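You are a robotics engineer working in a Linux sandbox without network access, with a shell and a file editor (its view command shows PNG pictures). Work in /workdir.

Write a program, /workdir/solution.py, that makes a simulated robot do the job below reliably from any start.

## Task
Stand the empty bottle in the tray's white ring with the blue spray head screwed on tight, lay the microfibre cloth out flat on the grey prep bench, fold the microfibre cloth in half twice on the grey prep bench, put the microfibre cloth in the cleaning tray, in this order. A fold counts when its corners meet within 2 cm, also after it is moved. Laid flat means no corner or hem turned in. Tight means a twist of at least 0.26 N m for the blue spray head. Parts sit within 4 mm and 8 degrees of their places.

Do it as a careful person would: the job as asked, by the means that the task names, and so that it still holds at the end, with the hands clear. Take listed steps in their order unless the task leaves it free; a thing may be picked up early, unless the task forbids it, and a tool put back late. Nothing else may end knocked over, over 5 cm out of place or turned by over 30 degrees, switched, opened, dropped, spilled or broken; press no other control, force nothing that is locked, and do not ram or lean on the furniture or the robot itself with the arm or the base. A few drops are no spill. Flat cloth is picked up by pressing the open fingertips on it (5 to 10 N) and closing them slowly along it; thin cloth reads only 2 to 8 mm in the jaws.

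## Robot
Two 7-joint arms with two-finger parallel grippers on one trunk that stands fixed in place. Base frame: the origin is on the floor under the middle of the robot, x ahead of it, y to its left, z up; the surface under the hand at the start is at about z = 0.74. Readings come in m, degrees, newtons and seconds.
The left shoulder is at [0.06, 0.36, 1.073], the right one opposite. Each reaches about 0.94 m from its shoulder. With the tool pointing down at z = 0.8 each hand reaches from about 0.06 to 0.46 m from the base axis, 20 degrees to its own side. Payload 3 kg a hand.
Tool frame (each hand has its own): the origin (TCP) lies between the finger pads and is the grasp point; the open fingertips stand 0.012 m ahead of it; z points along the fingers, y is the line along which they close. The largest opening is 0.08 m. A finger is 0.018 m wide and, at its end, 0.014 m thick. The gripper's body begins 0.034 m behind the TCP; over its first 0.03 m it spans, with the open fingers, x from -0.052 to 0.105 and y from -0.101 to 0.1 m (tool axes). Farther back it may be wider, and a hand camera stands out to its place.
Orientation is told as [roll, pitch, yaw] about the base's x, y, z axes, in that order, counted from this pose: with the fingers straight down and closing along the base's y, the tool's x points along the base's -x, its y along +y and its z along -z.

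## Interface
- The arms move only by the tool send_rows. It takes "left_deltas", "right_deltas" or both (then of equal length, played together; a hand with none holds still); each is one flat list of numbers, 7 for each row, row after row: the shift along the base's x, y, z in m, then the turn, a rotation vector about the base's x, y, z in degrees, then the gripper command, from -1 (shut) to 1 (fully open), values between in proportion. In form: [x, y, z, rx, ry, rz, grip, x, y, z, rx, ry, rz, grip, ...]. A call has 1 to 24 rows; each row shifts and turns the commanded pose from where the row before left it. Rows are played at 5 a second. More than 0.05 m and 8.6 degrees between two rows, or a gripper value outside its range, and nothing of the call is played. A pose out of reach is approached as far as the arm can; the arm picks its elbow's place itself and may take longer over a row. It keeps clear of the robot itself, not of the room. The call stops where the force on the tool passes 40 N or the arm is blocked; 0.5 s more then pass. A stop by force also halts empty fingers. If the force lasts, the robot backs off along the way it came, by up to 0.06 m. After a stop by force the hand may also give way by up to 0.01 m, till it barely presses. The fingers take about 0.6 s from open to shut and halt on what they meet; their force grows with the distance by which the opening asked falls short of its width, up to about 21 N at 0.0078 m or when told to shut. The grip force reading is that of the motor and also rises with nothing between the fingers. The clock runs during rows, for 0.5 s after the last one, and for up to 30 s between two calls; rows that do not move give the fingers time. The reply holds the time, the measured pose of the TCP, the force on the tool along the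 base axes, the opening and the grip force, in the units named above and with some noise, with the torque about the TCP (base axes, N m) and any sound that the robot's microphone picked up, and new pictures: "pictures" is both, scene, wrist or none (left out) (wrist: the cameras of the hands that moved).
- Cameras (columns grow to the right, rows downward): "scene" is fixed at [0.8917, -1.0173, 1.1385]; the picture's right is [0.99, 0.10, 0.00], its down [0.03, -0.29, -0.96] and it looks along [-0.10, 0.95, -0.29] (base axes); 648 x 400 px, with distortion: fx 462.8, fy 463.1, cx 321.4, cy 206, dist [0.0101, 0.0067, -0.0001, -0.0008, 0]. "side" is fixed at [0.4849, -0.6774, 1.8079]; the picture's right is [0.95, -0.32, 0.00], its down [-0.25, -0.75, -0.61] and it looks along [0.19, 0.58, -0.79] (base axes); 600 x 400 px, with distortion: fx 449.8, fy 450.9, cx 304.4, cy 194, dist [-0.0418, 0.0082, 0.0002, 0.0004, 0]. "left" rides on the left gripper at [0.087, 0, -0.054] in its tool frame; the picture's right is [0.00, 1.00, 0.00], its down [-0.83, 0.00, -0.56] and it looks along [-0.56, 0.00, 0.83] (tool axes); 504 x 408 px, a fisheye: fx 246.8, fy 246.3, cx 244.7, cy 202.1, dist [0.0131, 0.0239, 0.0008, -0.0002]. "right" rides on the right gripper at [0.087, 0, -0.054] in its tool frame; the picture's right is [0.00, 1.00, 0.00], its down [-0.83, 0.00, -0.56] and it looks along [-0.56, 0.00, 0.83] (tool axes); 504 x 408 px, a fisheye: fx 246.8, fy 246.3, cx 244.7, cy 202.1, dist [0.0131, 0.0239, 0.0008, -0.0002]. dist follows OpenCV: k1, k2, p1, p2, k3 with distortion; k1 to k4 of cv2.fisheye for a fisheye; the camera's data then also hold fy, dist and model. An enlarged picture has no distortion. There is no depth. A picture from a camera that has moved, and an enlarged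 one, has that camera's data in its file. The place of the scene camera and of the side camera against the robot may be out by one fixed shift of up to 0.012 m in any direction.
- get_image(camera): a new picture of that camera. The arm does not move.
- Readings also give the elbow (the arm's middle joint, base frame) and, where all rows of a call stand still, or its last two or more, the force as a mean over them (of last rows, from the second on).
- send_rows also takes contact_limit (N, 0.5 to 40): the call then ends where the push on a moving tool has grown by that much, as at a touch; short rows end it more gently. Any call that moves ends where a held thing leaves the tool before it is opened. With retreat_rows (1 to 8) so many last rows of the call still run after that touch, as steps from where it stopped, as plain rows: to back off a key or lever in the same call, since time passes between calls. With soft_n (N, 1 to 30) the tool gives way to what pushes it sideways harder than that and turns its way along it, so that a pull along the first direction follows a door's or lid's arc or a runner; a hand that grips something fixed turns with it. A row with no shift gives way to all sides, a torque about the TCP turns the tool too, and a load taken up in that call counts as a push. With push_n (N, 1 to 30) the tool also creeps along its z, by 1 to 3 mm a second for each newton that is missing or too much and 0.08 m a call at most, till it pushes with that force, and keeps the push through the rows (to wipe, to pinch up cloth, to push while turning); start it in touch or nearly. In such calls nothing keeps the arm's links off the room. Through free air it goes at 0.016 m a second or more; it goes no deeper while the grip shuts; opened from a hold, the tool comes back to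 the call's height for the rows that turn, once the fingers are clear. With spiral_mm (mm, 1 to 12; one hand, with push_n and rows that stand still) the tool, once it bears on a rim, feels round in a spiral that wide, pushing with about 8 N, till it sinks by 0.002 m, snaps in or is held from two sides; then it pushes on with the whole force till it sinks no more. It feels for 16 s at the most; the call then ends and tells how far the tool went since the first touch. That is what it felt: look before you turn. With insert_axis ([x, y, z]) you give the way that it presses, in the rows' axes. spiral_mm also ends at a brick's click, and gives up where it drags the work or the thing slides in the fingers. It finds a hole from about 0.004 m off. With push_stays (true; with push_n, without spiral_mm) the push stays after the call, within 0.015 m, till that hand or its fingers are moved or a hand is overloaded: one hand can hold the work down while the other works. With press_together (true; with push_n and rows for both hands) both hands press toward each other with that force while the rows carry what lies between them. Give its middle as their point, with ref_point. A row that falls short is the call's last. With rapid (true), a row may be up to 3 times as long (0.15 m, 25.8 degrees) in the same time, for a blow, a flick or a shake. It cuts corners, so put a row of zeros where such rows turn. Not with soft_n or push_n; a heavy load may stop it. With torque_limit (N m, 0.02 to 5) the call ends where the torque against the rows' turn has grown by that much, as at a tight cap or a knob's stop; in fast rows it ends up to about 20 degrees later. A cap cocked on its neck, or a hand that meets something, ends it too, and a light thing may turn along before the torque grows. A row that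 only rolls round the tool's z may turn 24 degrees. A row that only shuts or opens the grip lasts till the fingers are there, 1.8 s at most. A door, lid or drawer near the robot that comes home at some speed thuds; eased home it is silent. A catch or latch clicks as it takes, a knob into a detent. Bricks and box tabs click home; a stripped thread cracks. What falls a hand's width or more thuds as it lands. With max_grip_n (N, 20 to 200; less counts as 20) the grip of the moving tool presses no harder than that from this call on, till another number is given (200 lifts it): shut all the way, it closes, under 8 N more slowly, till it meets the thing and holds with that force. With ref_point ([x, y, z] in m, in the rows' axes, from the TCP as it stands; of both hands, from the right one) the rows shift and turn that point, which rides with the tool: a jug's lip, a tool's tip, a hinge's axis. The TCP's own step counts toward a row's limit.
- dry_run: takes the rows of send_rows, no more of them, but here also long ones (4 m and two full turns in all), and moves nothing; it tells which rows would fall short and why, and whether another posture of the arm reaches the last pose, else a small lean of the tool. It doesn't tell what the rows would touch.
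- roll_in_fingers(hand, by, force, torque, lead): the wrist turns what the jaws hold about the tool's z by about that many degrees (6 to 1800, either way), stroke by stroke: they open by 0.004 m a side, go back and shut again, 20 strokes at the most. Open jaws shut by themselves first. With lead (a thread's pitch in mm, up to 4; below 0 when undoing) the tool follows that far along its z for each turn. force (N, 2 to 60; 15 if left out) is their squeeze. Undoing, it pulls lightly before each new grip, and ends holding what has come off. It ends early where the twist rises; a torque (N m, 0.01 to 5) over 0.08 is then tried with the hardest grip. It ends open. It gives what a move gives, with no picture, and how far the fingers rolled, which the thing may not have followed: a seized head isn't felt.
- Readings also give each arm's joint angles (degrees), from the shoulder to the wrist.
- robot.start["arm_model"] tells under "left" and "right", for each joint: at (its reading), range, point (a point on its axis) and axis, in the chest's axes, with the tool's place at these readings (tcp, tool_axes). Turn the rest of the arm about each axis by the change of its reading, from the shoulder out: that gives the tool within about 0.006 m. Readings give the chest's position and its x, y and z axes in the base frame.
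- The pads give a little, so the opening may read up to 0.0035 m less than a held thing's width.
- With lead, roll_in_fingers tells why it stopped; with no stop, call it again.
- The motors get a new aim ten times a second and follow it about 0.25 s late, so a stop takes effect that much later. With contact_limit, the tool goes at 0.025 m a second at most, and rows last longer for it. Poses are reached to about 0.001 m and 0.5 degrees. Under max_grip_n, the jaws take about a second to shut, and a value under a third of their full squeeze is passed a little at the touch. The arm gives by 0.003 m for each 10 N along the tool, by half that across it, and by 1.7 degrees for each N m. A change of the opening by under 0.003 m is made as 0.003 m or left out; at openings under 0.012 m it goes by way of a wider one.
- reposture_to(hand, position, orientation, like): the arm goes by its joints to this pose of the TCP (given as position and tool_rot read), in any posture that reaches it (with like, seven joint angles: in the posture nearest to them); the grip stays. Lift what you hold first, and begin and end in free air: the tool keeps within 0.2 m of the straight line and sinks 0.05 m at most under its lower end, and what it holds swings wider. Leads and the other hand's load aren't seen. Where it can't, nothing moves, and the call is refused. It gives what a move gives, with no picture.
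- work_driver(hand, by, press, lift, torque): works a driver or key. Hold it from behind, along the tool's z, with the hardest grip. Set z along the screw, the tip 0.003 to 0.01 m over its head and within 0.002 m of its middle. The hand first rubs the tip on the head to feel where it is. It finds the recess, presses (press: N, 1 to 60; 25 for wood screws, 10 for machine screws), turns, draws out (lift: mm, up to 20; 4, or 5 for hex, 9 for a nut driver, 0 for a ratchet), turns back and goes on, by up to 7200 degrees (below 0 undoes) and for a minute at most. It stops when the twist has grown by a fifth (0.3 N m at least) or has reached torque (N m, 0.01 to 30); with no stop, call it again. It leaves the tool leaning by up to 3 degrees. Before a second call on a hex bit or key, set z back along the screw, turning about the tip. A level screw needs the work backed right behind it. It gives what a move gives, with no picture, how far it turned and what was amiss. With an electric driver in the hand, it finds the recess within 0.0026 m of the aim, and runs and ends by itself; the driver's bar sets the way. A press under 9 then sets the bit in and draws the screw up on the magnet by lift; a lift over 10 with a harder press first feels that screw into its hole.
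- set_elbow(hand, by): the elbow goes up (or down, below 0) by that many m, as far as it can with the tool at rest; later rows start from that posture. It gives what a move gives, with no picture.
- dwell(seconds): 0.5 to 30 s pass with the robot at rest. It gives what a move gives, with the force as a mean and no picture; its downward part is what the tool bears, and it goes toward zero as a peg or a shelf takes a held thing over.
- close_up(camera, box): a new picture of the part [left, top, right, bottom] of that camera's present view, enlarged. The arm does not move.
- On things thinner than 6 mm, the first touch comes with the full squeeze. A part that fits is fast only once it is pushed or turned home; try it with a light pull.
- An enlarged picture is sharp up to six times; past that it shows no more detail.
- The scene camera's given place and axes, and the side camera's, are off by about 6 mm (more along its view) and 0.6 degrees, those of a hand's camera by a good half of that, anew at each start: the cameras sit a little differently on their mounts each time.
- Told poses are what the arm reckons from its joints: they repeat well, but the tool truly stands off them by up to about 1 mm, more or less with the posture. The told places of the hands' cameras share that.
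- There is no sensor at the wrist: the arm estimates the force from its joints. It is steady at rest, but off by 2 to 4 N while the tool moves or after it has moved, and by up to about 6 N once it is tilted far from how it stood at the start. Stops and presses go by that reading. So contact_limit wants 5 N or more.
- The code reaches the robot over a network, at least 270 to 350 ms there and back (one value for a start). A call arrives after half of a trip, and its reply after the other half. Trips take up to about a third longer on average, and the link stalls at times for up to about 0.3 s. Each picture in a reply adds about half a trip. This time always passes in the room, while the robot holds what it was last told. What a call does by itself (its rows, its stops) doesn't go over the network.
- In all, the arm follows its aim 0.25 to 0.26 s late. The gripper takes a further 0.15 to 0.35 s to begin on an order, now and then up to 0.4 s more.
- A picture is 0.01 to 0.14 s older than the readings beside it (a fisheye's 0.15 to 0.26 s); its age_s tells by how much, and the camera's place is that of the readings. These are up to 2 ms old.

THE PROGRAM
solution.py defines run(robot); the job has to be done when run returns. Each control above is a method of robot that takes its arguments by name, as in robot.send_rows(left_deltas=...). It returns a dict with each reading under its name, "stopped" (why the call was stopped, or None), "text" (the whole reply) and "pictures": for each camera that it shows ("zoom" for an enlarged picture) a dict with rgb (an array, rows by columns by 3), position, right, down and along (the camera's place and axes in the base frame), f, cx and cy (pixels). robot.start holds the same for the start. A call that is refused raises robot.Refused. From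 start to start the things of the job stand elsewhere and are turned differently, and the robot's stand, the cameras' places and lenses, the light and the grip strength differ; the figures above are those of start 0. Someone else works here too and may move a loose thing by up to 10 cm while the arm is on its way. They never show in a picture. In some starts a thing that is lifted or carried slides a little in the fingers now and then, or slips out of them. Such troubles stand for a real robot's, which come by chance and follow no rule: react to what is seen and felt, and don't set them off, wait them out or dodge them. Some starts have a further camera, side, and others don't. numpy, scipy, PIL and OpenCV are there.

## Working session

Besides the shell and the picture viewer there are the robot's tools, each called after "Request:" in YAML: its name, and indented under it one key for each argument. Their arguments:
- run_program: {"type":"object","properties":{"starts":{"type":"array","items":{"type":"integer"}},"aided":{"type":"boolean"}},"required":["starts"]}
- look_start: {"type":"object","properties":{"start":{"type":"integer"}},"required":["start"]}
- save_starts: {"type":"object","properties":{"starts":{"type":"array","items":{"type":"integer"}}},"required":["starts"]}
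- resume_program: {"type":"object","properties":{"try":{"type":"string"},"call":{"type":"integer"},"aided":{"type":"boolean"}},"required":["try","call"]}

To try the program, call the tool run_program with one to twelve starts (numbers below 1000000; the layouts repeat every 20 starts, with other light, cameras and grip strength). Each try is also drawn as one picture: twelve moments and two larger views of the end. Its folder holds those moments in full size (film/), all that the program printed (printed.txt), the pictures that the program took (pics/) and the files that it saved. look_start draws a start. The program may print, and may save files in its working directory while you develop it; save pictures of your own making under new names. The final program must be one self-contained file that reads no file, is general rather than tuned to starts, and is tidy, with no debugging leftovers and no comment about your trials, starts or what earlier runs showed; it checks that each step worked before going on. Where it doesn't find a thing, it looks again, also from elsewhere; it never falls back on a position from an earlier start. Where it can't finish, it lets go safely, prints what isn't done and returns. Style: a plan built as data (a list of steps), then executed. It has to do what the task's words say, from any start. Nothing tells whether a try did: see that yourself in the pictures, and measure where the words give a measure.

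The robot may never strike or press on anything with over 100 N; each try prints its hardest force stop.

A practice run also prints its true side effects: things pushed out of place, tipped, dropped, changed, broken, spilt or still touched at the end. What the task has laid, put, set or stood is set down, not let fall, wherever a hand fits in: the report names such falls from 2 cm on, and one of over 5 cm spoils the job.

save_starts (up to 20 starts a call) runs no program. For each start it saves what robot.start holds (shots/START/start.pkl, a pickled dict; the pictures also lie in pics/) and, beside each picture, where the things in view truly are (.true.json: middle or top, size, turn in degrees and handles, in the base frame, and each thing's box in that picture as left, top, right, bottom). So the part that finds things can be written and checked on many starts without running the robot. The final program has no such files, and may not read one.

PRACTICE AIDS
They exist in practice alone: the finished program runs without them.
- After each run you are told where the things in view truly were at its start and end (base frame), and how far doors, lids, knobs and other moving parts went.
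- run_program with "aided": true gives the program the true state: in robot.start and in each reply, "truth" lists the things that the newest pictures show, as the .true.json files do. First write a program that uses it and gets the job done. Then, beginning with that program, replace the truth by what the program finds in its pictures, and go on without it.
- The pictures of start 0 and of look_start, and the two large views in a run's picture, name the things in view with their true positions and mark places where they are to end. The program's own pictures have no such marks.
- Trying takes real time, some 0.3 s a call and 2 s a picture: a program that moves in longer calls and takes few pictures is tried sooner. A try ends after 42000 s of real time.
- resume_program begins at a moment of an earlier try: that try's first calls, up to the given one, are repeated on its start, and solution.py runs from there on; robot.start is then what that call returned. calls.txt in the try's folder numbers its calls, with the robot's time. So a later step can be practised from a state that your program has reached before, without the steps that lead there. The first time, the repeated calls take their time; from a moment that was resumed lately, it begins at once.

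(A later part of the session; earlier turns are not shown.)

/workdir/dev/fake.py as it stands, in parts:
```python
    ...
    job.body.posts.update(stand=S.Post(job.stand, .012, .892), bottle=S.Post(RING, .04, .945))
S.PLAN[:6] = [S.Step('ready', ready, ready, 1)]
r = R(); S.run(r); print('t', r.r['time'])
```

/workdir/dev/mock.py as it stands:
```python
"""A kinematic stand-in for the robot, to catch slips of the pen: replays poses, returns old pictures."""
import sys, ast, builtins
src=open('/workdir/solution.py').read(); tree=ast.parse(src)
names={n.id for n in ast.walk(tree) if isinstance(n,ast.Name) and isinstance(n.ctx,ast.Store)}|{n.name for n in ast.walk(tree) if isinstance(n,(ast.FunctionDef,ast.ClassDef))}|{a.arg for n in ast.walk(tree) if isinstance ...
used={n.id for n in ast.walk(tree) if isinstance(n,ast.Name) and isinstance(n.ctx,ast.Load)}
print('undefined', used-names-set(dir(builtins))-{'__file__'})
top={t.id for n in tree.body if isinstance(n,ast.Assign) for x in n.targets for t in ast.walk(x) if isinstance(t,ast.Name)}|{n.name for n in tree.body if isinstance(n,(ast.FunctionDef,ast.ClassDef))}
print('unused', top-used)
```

```bash
cd /workdir && wc -l src/*.py && cat src/f_plan.py && cat dev/hook.py dev/v.py dev/x3.py dev/build.py
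```

```text
  220 src/a_geom.py
  317 src/b_see.py
  264 src/c_body.py
  449 src/d_bottle.py
  574 src/e_cloth.py
   91 src/f_plan.py
 1915 total


# ---------------------------------------------------------------- the plan

def withdraw(job):
    travel_alone(job)


def set_down(job, hand):
    """Lowers what a hand holds from above until it rests: the head into its stand, anything else where it is."""
    body, place = job.body, job.body.place(hand)
    if job.carried[hand] == 'spray head' and hand == 'right' and place[2] > HEAD_ON_NECK + 0.025:
        body.move(right=[To(at(place, TUBE_CLEAR)), To(at(job.stand, TUBE_CLEAR)), wait(1)], step=0.03)
    lower_to_touch(job, hand, at(body.place(hand), HEAD_IN_STAND - 0.005), 7)


def lower_cloth(job):
    """Lets hanging cloth down over the middle of the bench."""
    body = job.body
    middle = np.mean([body.place(hand) for hand in job.carried], axis=0)
    if middle[2] > 0.88:
        x, y = laying_place(job)
        ways = np.array([[x + 0.16, y - 0.04, middle[2]], [x + 0.1, y - 0.04, 0.78]]) - middle
    else:
        ways = [min(0.78 - middle[2], 0) * UP]
    body.move(**{hand: [leaning(hand, body.place(hand) + way, body.yaw(hand)) for way in ways] for hand in job.carried})


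def let_go(job):
    """Sets down what the hands hold, opens them and takes them up out of the way, as far as each of these works."""
    body, regardless = job.body, suppress(Trouble, job.body.robot.Refused)
    upright = [hand for hand in HANDS if body.frame(hand)[2, 2] < -0.5]
    holding = [hand for hand in upright if hand in job.carried and body.openings[hand] == SHUT and body.width(hand) > 0.001]
    with regardless:
        if holding and job.carried[holding[0]] == 'cloth':
            lower_cloth(job)
        elif holding:
            set_down(job, holding[0])
    job.carried.clear()
    crowded = len(upright) == 2 and room_between(*map(body.aim, HANDS)) < 0.08
    apart = at(unit((body.place('left') - body.place('right'))[:2]), 0) * 0.06 * crowded
    paths = {}
    for hand in upright:
        lifted = body.place(hand) + 0.05 * UP
        aside = lifted + (apart if hand == 'left' else -apart)
        paths[hand] = (To(opening=max(0.05, body.width(hand)), rows=5), [To(lifted), To(aside)],
                       To(at(aside, max(CRUISE, aside[2]))))
    for stage, hand in product(range(3), upright):
        with regardless:
            body.move(step=0.03, **{hand: paths[hand][stage]})
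    if 'left' not in upright:
        with regardless:
            release_bottle(job)


# After trouble in a step the hands let go, and the work goes on from the step named in `again_from`.
Step = namedtuple('Step', 'what do again_from tries')
PLAN = [
    Step('find the tray and its ring', find_tray, find_tray, 4),
    Step('find the bottle and the spray head', find_parts, find_parts, 4),
    Step('hold the bottle', hold_bottle, find_parts, 4),
    Step('set the spray head on the bottle', set_head_on_neck, find_parts, 6),
    Step('screw the spray head tight', screw_head_tight, find_parts, 3),
    Step('find the bottle again', find_whole_bottle, find_whole_bottle, 3),
    Step('stand the bottle in the ring', stand_in_ring, find_whole_bottle, 4),
    Step('lay the cloth out flat', lay_flat, lay_flat, 12),
    Step('fold the cloth in half', fold_once, lay_flat, MOST_REFOLDS + 3),
    Step('fold the cloth in half again', fold_again, lay_flat, MOST_REFOLDS + 3),
    Step('put the cloth in the tray', stow_cloth, lay_flat, MOST_REFOLDS + 3),
    Step('take the hands clear', withdraw, withdraw, 2),
]


def run(robot):
    job = Job(robot)
    failures = [0] * len(PLAN)
    index = 0
    while index < len(PLAN):
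        step = PLAN[index]
        try:
            step.do(job)
            index += 1
        except (Trouble, robot.Refused) as trouble:
            print(f'Could not {step.what}: {trouble}')
            failures[index] += 1
            let_go(job)
            if failures[index] == step.tries:
                print('Not done: ' + '; '.join(step.what for step in PLAN[index:]))
                return
            index = [other.do for other in PLAN].index(step.again_from)
    print('Not done well: ' + '; '.join(job.flaws) if job.flaws else 'Done.')


# ================= development logging
import os, pickle, sys, traceback
_S = int(os.getcwd().split('start')[-1]) if 'start' in os.getcwd() else 0
_truth = {}; _n = [0]; _job = [None]
def _log(*a):
    with open('log.txt', 'a') as f: print(*a, file=f)
def _mm(v): return '(' + ' '.join('%d' % round(x * 1000) for x in v) + ')'
def _state(b):
    for t in b.readings.get('truth') or []: _truth[t['name']] = t
    r = b.readings; out = []
    for h in HANDS: out.append('%s%s y%d w%.1f' % (h[0].upper(), _mm(b.place(h)), yaw_of(h, b.place(h), b.frame(h)), b.width(h) * 1000))
    if 'bottle' not in b.posts:
        out.append('T%.2f/%.2f' % (r['left_torque'][2], r['right_torque'][2]))
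        for k, n in (('b', 'empty spray bottle'), ('h', 'blue spray head')):
            if n in _truth: t = _truth[n]; out.append('%s%s y%d t%d' % (k, _mm(t['centre']), t['yaw'], t['tilt']))
    elif 'microfibre cloth' in _truth:
        t = _truth['microfibre cloth']; out.append(' '.join(_mm(np.array(c) - [0, 0, .74]) for c in t['own_corners']) + ' %s top%d' % (t['lies_open'], t['top_z'] * 1000 - 740))
    return ' '.join(out)
def _who():
    return '/'.join([f.name for f in traceback.extract_stack() if f.filename == __file__ and not f.name.startswith(('_', '<')) and f.name not in ('run', 'move_both', 'sight', 'travel')][-2:])
_move, _picture, _init = Body.move, Body.picture, Job.__init__
def _jinit(self, robot): _init(self, robot); _job[0] = self
def _mv(self, *a, **k):
    try: return _move(self, *a, **k)
    finally:
        r = self.readings
        ex = [l[:160] for l in r['text'].split('\n') if not l.startswith(('time', 'left_', 'right_', 'left j', 'right j', 'chest', 'taken'))]
        _log('%.0f' % r['time'], _who(), _state(self), *ex)
def _pic(self, camera, box=None):
    p = _picture(self, camera, box); r = self.readings; _n[0] += 1; name = '%03d_%s' % (_n[0], _who().split('/')[-1]); st = _state(self)
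    pickle.dump({'pic': r['pictures'][camera if box is None else 'zoom'], 'truth': list(_truth.values()), 'cam': camera, 'mount': self.mounts[camera].error if camera in self.mounts else None,
                 'read': {k: v for k, v in r.items() if k not in ('pictures', 'arm_model')}}, open(name + '.pkl', 'wb'))
    cv2.imwrite(name + '.jpg', r['pictures'][camera if box is None else 'zoom']['rgb'][:, :, ::-1])
    if box is None: _log('%.0f' % r['time'], 'PIC', name, camera)
    return p
Body.move, Body.picture, Job.__init__ = _mv, _pic, _jinit
def _wrap(name, show):
    f = globals()[name]
    def _g(*a, **k):
        v = f(*a, **k); _log('   >', name, show(v)); return v
    globals()[name] = _g
_wrap('fit_pose', lambda v: '%s %s %.2f' % (np.round(v[0][:3] * 1000, 1), np.round(v[0][3:], 1), v[1] * 1000)) if 0 else None
_wrap('see_head', lambda v: '%s %s' % (np.round(v[:3] * 1000, 1), np.round(v[3:], 1)))
_wrap('see_bottle', lambda v: np.round(v * 1000, 1)); _wrap('fit_ring', lambda v: np.round(v * 1000, 1)); _wrap('corner_in', _mm); _wrap('cinch', lambda v: '%.2f' % v)
_wrap('see_cloth', lambda c: 'd%.0f b%.0f s%.2f gaps%s corners %s' % (c.depth * 1000, c.breadth * 1000, c.spread, _mm(np.linalg.norm(c.corners - c.box, axis=1)), ' '.join(map(_mm, c.corners))))
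def _gaps():
    c = np.array(_truth['microfibre cloth']['own_corners']); D = c[:, None] - c[None]
    return np.linalg.norm(D[..., :2], axis=-1) * 1000, np.linalg.norm(D, axis=-1) * 1000
def _step(s):
    def _do(job):
        _log('==', s.what)
        try: s.do(job)
        except Exception as e: _log('!!', repr(e)); raise
        t = job.body.readings['time']
        if 'microfibre cloth' in _truth:
            h, d = _gaps()
            if s.do is lay_flat: print('flat t%d open %s' % (t, _truth['microfibre cloth']['lies_open']))
            if s.do is fold_once: print('fold1', np.sort(h, 1)[:, 1].round().astype(int)[[0, 2]], np.sort(d, 1)[:, 1].max().round())
            if s.do in (fold_again, stow_cloth): print(s.do.__name__, 't%d xy %d 3d %d' % (t, h.max(), d.max()))
    _do.__name__ = s.do.__name__
    return _do
_dos = {s.do: _step(s) for s in PLAN}
PLAN[:] = [s._replace(do=_dos[s.do], again_from=_dos[s.again_from]) for s in PLAN]

_CAP, _CYCLES = 820, 2
def _variant(n): return ()

# ================= parallel experiment
def _rel(job, tag):
    _state(job.body); c = np.array(_truth['microfibre cloth']['own_corners']); c[:, 2] -= .74
    h, d = _gaps(); away, across = job.cloth.away, job.cloth.across
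    if away[0] < 0.7: away, across = np.array([1., 0]), np.array([0, 1.])
    R = np.array([[*away, 0], [*across, 0], [0, 0, 1]]); c = c[_order[0]] @ R.T
    if tag.startswith('f1'): s = ' '.join(_mm([*(c[a] - c[b])[:2], c[a][2], c[b][2]]) for a, b in ((1, 0), (3, 2)))
    else: s = 'z%d ' % round(c[0][2] * 1000) + ' '.join(_mm([*(c[a] - c[0])[:2], c[a][2]]) for a in (1, 3, 2)) + ' xy %d 3d %d' % (h.max(), d.max())
    _log('##', tag, 't%d' % job.body.readings['time'], s, 'top%d' % (_truth['microfibre cloth']['top_z'] * 1000 - 740), 'd%.0f b%.0f a%.0f' % (job.cloth.depth * 1000, job.cloth.breadth * 1000, bearing(job.cloth.away)), 'est', *_est); _est.clear()
_order = [None]; _cycle = [0]
def _note_order(job):
    _state(job.body); c = np.array(_truth['microfibre cloth']['own_corners'])[:, :2]
    _order[0] = [int(np.argmin(np.linalg.norm(c - job.cloth.corners[k], axis=1))) for k in (3, 1, 2, 0)]   # far right, near right, far left, near left
def _around(i, before, tag, after=lambda job: 0):
    s = PLAN[i]
    def _do(job):
        before(job)
        try: s.do(job)
        except Exception: _rel(job, tag + ' FAILED'); raise
        _rel(job, tag); after(job)
    PLAN[i] = s._replace(do=_do)
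def _b1(job):
    v = _variant(_cycle[0]); _cycle[0] += 1
    _note_order(job); _log('## flat t%d' % job.body.readings['time'], _truth['microfibre cloth']['lies_open'], v)
_slide = slide_beside_tray
def slide_beside_tray(job):
    _slide(job); _rel(job, 'slid')
_gap0 = corner_gap; _est = []
def corner_gap(*a):
    g = _gap0(*a); _est.append('%.0f' % (g * 1000)); return g
_i = len(PLAN) - 4
_around(_i, _b1, 'f1'); _around(_i + 1, lambda job: 0, 'f2'); _around(_i + 2, lambda job: 0, 'tray')
PLAN[-1:-1] = PLAN[_i - 1:-1] * (_CYCLES - 1)
_mv0 = Body.move
class _Late(BaseException): pass
def _mv1(self, *a, **k):
    if self.readings['time'] > _CAP: raise _Late
    return _mv0(self, *a, **k)
Body.move = _mv1
_run = run
def run(robot):
    try: _run(robot)
    except _Late: print('time cap')
import sys, glob
parts=[open(f).read() for f in sorted(glob.glob('/workdir/src/[a-z]_*.py'))]
open('/workdir/dev/core.py','w').write(''.join(parts))
if len(sys.argv)>1:
    open('/workdir/solution.py','w').write(''.join(parts)+''.join(open(f).read() for f in sys.argv[1:] if f!='clean'))
```

```bash
cd /workdir && sed -i 's/S.PLAN\[:6\]/S.PLAN[:7]/' dev/fake.py && for i in 0 1 2 3; do python dev/fake.py $i 2>&1 | tail -8; done; python dev/mock.py
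```

```text
fold_again t126 xy 217 3d 217
stow_cloth t161 xy 224 3d 224
flat t256 open 1
fold1 [170 170] 170.0
fold_again t304 xy 217 3d 217
stow_cloth t340 xy 224 3d 224
Done.
t 342.7999999999999
fold_again t120 xy 217 3d 217
stow_cloth t154 xy 224 3d 224
flat t247 open 1
fold1 [170 170] 170.0
fold_again t294 xy 217 3d 217
stow_cloth t328 xy 224 3d 224
Done.
t 331.6
fold_again t121 xy 217 3d 217
stow_cloth t156 xy 224 3d 224
flat t250 open 1
fold1 [170 170] 170.0
fold_again t297 xy 217 3d 217
stow_cloth t333 xy 224 3d 224
Done.
t 335.99999999999994
fold_again t121 xy 217 3d 217
stow_cloth t156 xy 224 3d 224
flat t250 open 1
fold1 [170 170] 170.0
fold_again t298 xy 217 3d 217
stow_cloth t332 xy 224 3d 224
Done.
t 335.79999999999995
undefined set()
unused {'_S'}
```

```bash
cd /workdir && cat src/a_geom.py src/c_body.py
```

```text
"""Screws the spray head on the bottle, stands it in the tray's ring, then flattens, folds and stows the cloth.

Lengths are in metres and angles in degrees, in the robot's base frame.
"""
from collections import namedtuple
from contextlib import suppress
from itertools import product

import cv2
import numpy as np
from scipy.optimize import least_squares
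from scipy.spatial.transform import Rotation

HANDS = ('left', 'right')
SHOULDER = {'left': np.array([0.06, 0.36]), 'right': np.array([0.06, -0.36])}
OWN_SIDE = {'left': np.array([0.0, 1.0]), 'right': np.array([0.0, -1.0])}
CAMERA_ON_TOOL = np.array([0.087, 0.0, -0.054])
UP = np.array([0.0, 0.0, 1.0])
BENCH = 0.74


class Trouble(Exception):
    """A step did not go as it should."""


# ---------------------------------------------------------------- geometry

def turned(vector):
    """The rotation matrix of a rotation vector."""
    return Rotation.from_rotvec(np.asarray(vector, float), degrees=True).as_matrix()


def tool_frame(roll=0.0, pitch=0.0, yaw=0.0):
    """The tool's axes as columns, for angles as the robot tells them."""
    return Rotation.from_euler('xyz', [roll, pitch, yaw], degrees=True).as_matrix() @ np.diag([-1.0, 1.0, -1.0])


def pointing_down(yaw):
    return tool_frame(yaw=yaw)


def frame_from(z_axis, x_axis):
    z_axis = unit(z_axis)
    x_axis = unit(x_axis - z_axis * (z_axis @ x_axis))
    return np.stack([x_axis, np.cross(z_axis, x_axis), z_axis], 1)


def unit(vector):
    vector = np.asarray(vector, float)
    return vector / np.linalg.norm(vector)


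def distance(a, b):
    return float(np.linalg.norm(np.asarray(a) - b))


def bearing(vector):
    return float(np.degrees(np.arctan2(vector[1], vector[0])))


def heading(angle):
    return np.array([np.cos(np.radians(angle)), np.sin(np.radians(angle))])


def leftward(vector):
    return np.array([-vector[1], vector[0]])


def at(xy, z):
    return np.array([xy[0], xy[1], z])


def nearest_turn(angle, near, period=360.0):
    """The angle, shifted by whole periods to lie nearest to another."""
    return near + (angle - near + period / 2) % period - period / 2


def circle(radius, z, count=48):
    angles = np.linspace(0, 2 * np.pi, count, endpoint=False)
    return np.stack([radius * np.cos(angles), radius * np.sin(angles), np.full(count, z)], 1)


# ---------------------------------------------------------------- cameras

class Picture:
    """A picture with the place of its camera; the rows of `axes` are its right, down and along."""

    def __init__(self, camera, data):
        self.camera = camera
        self.rgb = without_cast(data['rgb'])
        self.told_position = self.position = np.array(data['position'], float)
        self.told_axes = self.axes = np.array([data['right'], data['down'], data['along']], float)
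        self.focal = np.array([data['f'], data.get('fy', data['f'])])
        self.centre = np.array([data['cx'], data['cy']])
        self.fisheye = data.get('model') == 'fisheye'
        self.dist = np.zeros(5) if data.get('dist') is None else np.array(data['dist'], float)

    def remount(self, error):
        """Allows for a camera that sits off its told place by a shift and a turn in its own axes."""
        self.position = self.told_position + error[:3] @ self.told_axes
        self.axes = turned(error[3:]).T @ self.told_axes
        return self

    def _stretch(self, squared):
        """By how much the lens scales a radius (for a fisheye, an angle) whose square is given."""
        k = self.dist
        if self.fisheye:
            return 1 + squared * (k[0] + squared * (k[1] + squared * (k[2] + squared * k[3])))
        return 1 + squared * (k[0] + squared * (k[1] + squared * k[4]))

    def pixels(self, points):
        local = (np.asarray(points, float) - self.position) @ self.axes.T
        radius = np.linalg.norm(local[..., :2], axis=-1, keepdims=True) + 1e-12
        depth = local[..., 2:]
        spread = np.arctan2(radius, depth) if self.fisheye else radius / np.maximum(depth, 1e-3)
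        return local[..., :2] / radius * spread * self._stretch(spread ** 2) * self.focal + self.centre

    def rays(self, pixels):
        flat = (np.asarray(pixels, float) - self.centre) / self.focal
        radius = np.linalg.norm(flat, axis=-1, keepdims=True) + 1e-12
        spread = radius
        for _ in range(12):
            spread = radius / self._stretch(spread ** 2)
        angle = spread if self.fisheye else np.arctan(spread)
        return np.concatenate([flat / radius * np.sin(angle), np.cos(angle)], -1) @ self.axes

    def on_level(self, pixels, z):
        """Where the rays through these pixels come down to the height z."""
        rays = self.rays(pixels)
        return self.position[:2] + rays[..., :2] * (z - self.position[2]) / np.minimum(rays[..., 2:], -1e-3)

    def shows(self, points):
        pixels = self.pixels(points)
        return np.all((pixels > 2) & (pixels < np.array(self.rgb.shape[1::-1]) - 3), axis=-1)

    def colours(self, pixels):
        pixels = pixels.astype(np.float32)
        return cv2.remap(self.rgb, pixels[..., 0], pixels[..., 1], cv2.INTER_LINEAR)

    def pixel_size(self, point):
        return distance(point, self.position) / self.focal[0]

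    def box_round(self, pixels):
        low, high = pixels.min(0), pixels.max(0)
        half = 0.6 * (high - low).max() + 6
        size = np.array(self.rgb.shape[1::-1])
        return [int(v) for v in (*np.maximum((low + high) / 2 - half, 0), *np.minimum((low + high) / 2 + half, size))]


class Chart:
    """A picture redrawn as seen from above at one height: rows run along x, columns along y."""

    def __init__(self, picture, low, high, z, cell):
        self.low, self.cell = np.array(low, float), cell
        x, y = np.meshgrid(np.arange(low[0], high[0], cell), np.arange(low[1], high[1], cell), indexing='ij')
        points = np.stack([x, y, np.full_like(x, z)], -1)
        pixels = picture.pixels(points)
        self.rgb = picture.colours(pixels)
        self.seen = picture.shows(points)
        if picture.fisheye:
            self.seen &= clear_of_hand(picture, pixels)

    def places(self, pixels):
        return self.low + np.asarray(pixels, float)[..., ::-1] * self.cell


def clear_of_hand(picture, pixels):
    """Whether these pixels of a hand's fisheye lie inside its image circle and off the open fingers and palm."""
    across, down = np.moveaxis((pixels - picture.centre) / picture.focal, -1, 0)
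    return (np.hypot(across, down) < 1.1) & (down < np.where(np.abs(across) < 0.33, 0.55, 0.23))


def without_cast(rgb):
    """The picture, smoothed a little and balanced so that its greyish parts are neutral."""
    rgb = cv2.GaussianBlur(rgb.astype(np.float32), (0, 0), 0.8)
    low, high = rgb.min(-1), rgb.max(-1)
    greyish = rgb[(low > 0.6 * high) & (low > 40) & (high < 245)]
    if len(greyish) < 100:
        return rgb
    return rgb / np.median(greyish / greyish.mean(1, keepdims=True), axis=0)


def yellowness(rgb):
    return (rgb[..., 1] - rgb[..., 2]) / (rgb[..., 1] + rgb[..., 2] + 10)


def yellow(rgb):
    return yellowness(rgb) > 0.3


def deep_yellow(rgb):
    return yellowness(rgb) > 0.72


def pale_yellow(rgb):
    """The label's colour, which is less deep than the cloth's, away from the cloth's blurred edges."""
    cloth = cv2.morphologyEx(deep_yellow(rgb).astype(np.uint8), cv2.MORPH_OPEN, np.ones((5, 5)))
    return yellow(rgb) & (cv2.dilate(cloth, np.ones((11, 11))) == 0)


def lightness(rgb):
    return np.log(rgb.mean(-1) + 10)


def blue(rgb):
    return (rgb[..., 2] - rgb[..., 0]) / (rgb[..., 2] + rgb[..., 0] + 20) > 0.14


def joined_blue(rgb):
    """As `blue`, for a close-up, with the strips of glare between the head's parts filled in."""
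    return cv2.morphologyEx(cv2.medianBlur(blue(rgb).astype(np.uint8), 5), cv2.MORPH_CLOSE, np.ones((15, 15)))


def blobs(mask, least_area, least_width=3):
    """The outlines of a mask's patches, largest first."""
    brush = cv2.getStructuringElement(cv2.MORPH_ELLIPSE, (least_width | 1,) * 2)
    mask = cv2.morphologyEx(mask.astype(np.uint8), cv2.MORPH_OPEN, brush)
    outlines, _ = cv2.findContours(mask, cv2.RETR_EXTERNAL, cv2.CHAIN_APPROX_NONE)
    outlines = sorted(outlines, key=cv2.contourArea, reverse=True)
    return [o[:, 0].astype(np.float32) for o in outlines if cv2.contourArea(o) >= least_area]


# ---------------------------------------------------------------- the robot

# A waypoint of one hand; what is None stays as it is. `step` is the longest shift of a row on the way to it.
To = namedtuple('To', 'place frame opening rows step ramp', defaults=(None, None, None, 1, None, False))
# An upright obstacle.
Post = namedtuple('Post', 'place radius top')
OPEN, SHUT = 0.08, 0.0
WRIST_BEHIND_TOOL, TIPS_AHEAD = 0.21, 0.012
CRUISE = 1.0
# A wall shelf hangs over the back of the bench, this far behind its near edge.
SHELF_FROM_EDGE, SHELF_UNDERSIDE = 0.455, 1.385
OUT_OF_REACH, HANDS_MEET = 'a pose is out of reach', 'the hands would meet'
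# Points on the underside of a hand in its own axes: fingers, palm, the box on its back, camera and flange.
HAND_BULK = np.array([(0, y, z) for y, z in ((0, 0.012), (0.025, 0.012), (0.05, 0.005), (0.065, -0.02))]
                     + [(x, y, -0.036) for x in (-0.018, 0.018) for y in (0.02, 0.04, 0.06, 0.08, 0.1)]
                     + [(x, 0.015, -0.048) for x in (-0.052, -0.035, 0.04, 0.06, 0.08, 0.1, 0.112)]
                     + [(x, y, -0.11) for x, y in ((-0.05, 0.0), (-0.035, 0.035), (0.035, 0.035))])
HAND_BULK = np.concatenate([HAND_BULK, HAND_BULK * [1, -1, 1]])
# The hand and the wrist behind it as balls: middles in the hand's axes, and radii.
HAND_BALLS = np.array([(*point, 0.008) for point in HAND_BULK] + [(0, 0, -z, 0.075) for z in (0.19, 0.25, 0.31)])


def wait(rows):
    return To(rows=rows)


def grip_command(opening):
    return float(np.clip(2 * opening / OPEN - 1, -1, 1))


class Body:
    """Moves the hands through waypoints, takes pictures and keeps the newest readings."""

    def __init__(self, robot):
        self.robot = robot
        self.readings = dict(robot.start)
        self.cameras = list(robot.start['pictures'])
        self.mounts = {hand: Mount() for hand in HANDS}
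        self.openings = {hand: self.width(hand) for hand in HANDS}
        self.aims = {}
        self.posts = {}
        self.shelf = np.inf

    def place(self, hand):
        return np.array(self.readings[hand + '_position'])

    def frame(self, hand):
        return tool_frame(*self.readings[hand + '_tool_rot'])

    def tips(self, hand):
        return self.place(hand) + TIPS_AHEAD * self.frame(hand)[:, 2]

    def yaw(self, hand):
        return yaw_of(hand, *self.aim(hand))

    def width(self, hand):
        return self.readings[hand + '_width']

    def aim(self, hand):
        return self.aims.get(hand) or (self.place(hand), self.frame(hand))

    def is_at(self, hand, goal):
        place, frame = self.aim(hand)
        return (distance(place, goal.place) < 0.001 and np.allclose(frame, goal.frame, atol=0.01)
                and goal.opening in (None, self.openings[hand]))

    def clearance(self, place, frame, *more_posts):
        """The gap between a hand in this pose and the nearest post."""
        points = HAND_BULK @ frame.T + place
        return min((np.hypot(np.maximum(np.linalg.norm(points[:, :2] - post.place, axis=1) - post.radius, 0),
                             np.maximum(points[:, 2] - post.top, 0)).min()
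                    for post in (*self.posts.values(), *more_posts)), default=1.0)

    def track(self, hand, rows):
        """The poses that a hand goes through in these rows, from the present one on."""
        poses = [self.aim(hand)]
        for row in np.repeat(np.reshape(rows, (-1, 7)), 3, axis=0) / 3:
            poses.append((poses[-1][0] + row[:3], turned(row[3:6]) @ poses[-1][1]))
        return poses

    def passes_posts(self, hand, rows):
        gaps = [self.clearance(*pose) for pose in self.track(hand, rows)]
        return min(gaps) >= min(0.008, gaps[0] - 0.001)

    def keeps_apart(self, rows):
        """Whether two hands that work side by side stay clear of each other."""
        still = np.zeros_like(next(iter(rows.values())))
        pairs = zip(*(self.track(hand, rows.get(hand, still)) for hand in HANDS))
        gaps = [room_between(*pair) if max(frame[2, 2] for _, frame in pair) < -0.7 else 1.0 for pair in pairs]
        return min(gaps) >= min(0.02, gaps[0] - 0.002)

    def raise_elbow(self, hand):
        """Brings an elbow that has swung aside, where it may be in the other arm's way, back over its arm."""
        wrist = self.place(hand) - WRIST_BEHIND_TOOL * self.frame(hand)[:, 2]
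        aside = (self.readings[hand + '_elbow'][:2] - SHOULDER[hand]) @ leftward(unit(wrist[:2] - SHOULDER[hand]))
        if abs(aside) > 0.1:
            with suppress(self.robot.Refused):
                self.readings.update(self.robot.set_elbow(hand=hand, by=0.25))

    def travel(self, **goals):
        """Brings hands through free air to their goals, or near them where an arm gets no farther."""
        def go(hands):
            routes = {hand: self._route(hand, goals[hand]) for hand in hands if not self.is_at(hand, goals[hand])}
            return self.move(step=0.05, turn=15, may_stop=True, **routes) if routes else None

        goals = {hand: self.clear_of_shelf(goal) for hand, goal in goals.items()}
        stops = {go(goals)}
        for _ in range(3):
            if not stops & {OUT_OF_REACH, HANDS_MEET}:
                break
            stops = set()
            for hand in sorted(goals, key=lambda hand: -abs(goals[hand].place[1])):
                self.raise_elbow(hand)
                stops.add(stop := go([hand]))
                if stop == OUT_OF_REACH:
                    offset = goals[hand].place[:2] - SHOULDER[hand]
                    easier = at(unit(offset), 0) * 0.02 * np.sign(0.5 - np.linalg.norm(offset))
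                    goals[hand] = goals[hand]._replace(place=goals[hand].place + easier)
        if stops != {None}:
            raise Trouble(max(filter(None, stops)))

    def clear_of_shelf(self, goal):
        """The waypoint, drawn back if the wrist would reach the shelf there."""
        top = goal.place - 0.39 * goal.frame[:, 2]
        excess = max(top[0] + 0.05 - self.shelf, 0) * (top[2] + 0.015 > SHELF_UNDERSIDE)
        return goal._replace(place=goal.place - [excess, 0, 0])

    def _route(self, hand, goal):
        """Up, across and down, over the posts if need be."""
        def above(place, frame, level):
            raised = at(place, max(level, place[2]))
            return self.clear_of_shelf(To(within_reach(hand, raised, frame), frame)).place if level > place[2] + 0.05 else raised

        here, frame = self.aim(hand)
        for floor in (0.0, CRUISE):
            level = max(here[2], goal.place[2], floor)
            route = [To(above(here, frame, min(level, CRUISE + 0.03))), goal._replace(place=above(goal.place, goal.frame, level)),
                     To(goal.place), wait(1)]
            if self.passes_posts(hand, self._rows({hand: route}, 0.05, 15)[0][hand]):
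                break
        return route

    def picture(self, camera, box=None):
        if box is None:
            reply = self.robot.get_image(camera=camera)
        else:
            reply = self.robot.close_up(camera=camera, box=box)
        self.readings.update(reply)
        picture = Picture(camera, reply['pictures'][camera if box is None else 'zoom'])
        return picture.remount(self.mounts[camera].error) if camera in self.mounts else picture

    def move(self, step=0.045, turn=12.0, may_stop=False, left=None, right=None, **options):
        """Plays both hands' waypoints in time with each other. Returns why the robot stopped early, if it did."""
        paths = {hand: [path] if isinstance(path, To) else path
                 for hand, path in zip(HANDS, (left, right)) if path}
        rows, ends = self._rows(paths, step, turn)
        if not all(self.passes_posts(hand, rows[hand]) for hand in rows):
            raise Trouble('a hand would strike the stand or the bottle')
        if not self.keeps_apart(rows):
            if may_stop:
                return HANDS_MEET
            raise Trouble(HANDS_MEET)
        if 'push_n' not in options and any(np.linalg.norm(row[:3]) > 0.0499 or np.linalg.norm(row[3:6]) > 8.55
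                                           for hand in rows for row in rows[hand]):
            options['rapid'] = True
        for first in range(0, max(map(len, rows.values())), 24):
            part = {hand: rows[hand][first:first + 24] for hand in rows}
            deltas = {hand + '_deltas': np.ravel(part[hand]).tolist() for hand in part}
            reply = self.robot.send_rows(**deltas, **options)
            self.readings.update(reply)
            self.openings.update({hand: (part[hand][-1][6] + 1) * OPEN / 2 for hand in part})
            stop = reply['stopped'] or (OUT_OF_REACH if 'out of reach' in reply['text'] else None)
            if stop:
                self.aims.clear()
                if may_stop:
                    return stop
                raise Trouble(stop)
        for hand in paths:
            self.aims[hand] = None if 'push_n' in options else ends[hand]
        return None

    def _rows(self, paths, step, turn):
        state = {hand: (*self.aim(hand), grip_command(self.openings[hand])) for hand in paths}
        rows = {hand: [] for hand in paths}
        for index in range(max(map(len, paths.values()))):
            legs, count = {}, 1
            for hand, path in paths.items():
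                goal = path[index] if index < len(path) else To()
                place, frame, grip = state[hand]
                state[hand] = (place if goal.place is None else np.asarray(goal.place, float),
                               frame if goal.frame is None else goal.frame,
                               grip if goal.opening is None else grip_command(goal.opening))
                shift = state[hand][0] - place
                swing = swing_between(hand, (place, frame), state[hand][:2])
                count = max(count, goal.rows, int(np.ceil(np.linalg.norm(shift) / (goal.step or step) - 1e-6)),
                            int(np.ceil(np.linalg.norm(swing) / turn - 1e-6)))
                legs[hand] = (np.concatenate([shift, swing]), grip if goal.ramp else state[hand][2], state[hand][2])
            for hand, (change, grip_before, grip_after) in legs.items():
                grips = np.linspace(grip_before, grip_after, count + 1)[1:]
                rows[hand] += [[*(change / count), grip] for grip in grips]
        return rows, {hand: state[hand][:2] for hand in paths}


def room_between(*poses):
    """The gap between two hands in these poses."""
    first, second = (HAND_BALLS[:, :3] @ frame.T + place for place, frame in poses)
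    return (np.linalg.norm(first[:, None] - second, axis=-1) - HAND_BALLS[:, 3] - HAND_BALLS[:, 3:]).min()


def middle_yaw(hand, place):
    """The yaw at which the wrist can turn about 135 degrees either way."""
    return bearing(place[:2] - SHOULDER[hand]) + (45 if hand == 'right' else -45)


def yaw_of(hand, place, frame):
    """A hand's turn about the vertical, counted round the middle of its wrist's range."""
    return nearest_turn(bearing(-frame[:2, 0]), middle_yaw(hand, place))


def swing_between(hand, start, end):
    """The rotation vector from one pose to another, by the way round that the wrist can go."""
    swing = Rotation.from_matrix(end[1] @ start[1].T).as_rotvec(degrees=True)
    both_down = max(start[1][2, 2], end[1][2, 2]) < -0.5
    if both_down and abs(swing[2]) > 60 and swing[2] * (yaw_of(hand, *end) - yaw_of(hand, *start)) < 0:
        swing -= 360 * unit(swing)
    return swing


def yaw_closing_along(hand, place, axis):
    """The handier of the two yaws at which the fingers close along this axis."""
    return nearest_turn(bearing(axis) + 90, middle_yaw(hand, place) + (-23 if hand == 'right' else 23), 180)


def beyond_reach(hand, wrist):
    """By how much a place of the wrist lies too far from its shoulder (below 0: too near), and in which direction."""
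    offset = wrist[:2] - SHOULDER[hand]
    radius, longest = np.linalg.norm(offset), np.sqrt(0.69 ** 2 - (wrist[2] - 1.073) ** 2) + 0.085
    return max(radius - longest, 0) - max(0.34 - radius, 0), offset / radius


def leaning(hand, place, yaw, **details):
    """A waypoint with the tool pointing down, or leaning as much as it must to get there."""
    excess, way = beyond_reach(hand, place + WRIST_BEHIND_TOOL * UP)
    lean = np.degrees(np.arcsin(np.clip(excess / 0.17, -0.55, 0.55)))
    return To(place, turned(at(-leftward(way), 0) * lean) @ pointing_down(yaw), **details)


def tilted(goal, toward, angle):
    """The waypoint with the wrist swung about the fingertips in a level direction."""
    frame = turned(at(leftward(toward), 0) * angle) @ goal.frame
    return goal._replace(place=goal.place + TIPS_AHEAD * (goal.frame - frame)[:, 2], frame=frame)


def within_reach(hand, place, frame):
    excess, way = beyond_reach(hand, place - WRIST_BEHIND_TOOL * frame[:, 2])
    return place - at(way, 0) * excess


def overlooking(hand, spot, height, yaw):
    """A waypoint that puts the hand's camera over this spot, or as near to that as the arm reaches."""
    frame = tool_frame(0, 17, yaw)
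    return To(within_reach(hand, at(spot, BENCH + height) - frame @ CAMERA_ON_TOOL, frame), frame, OPEN)
```

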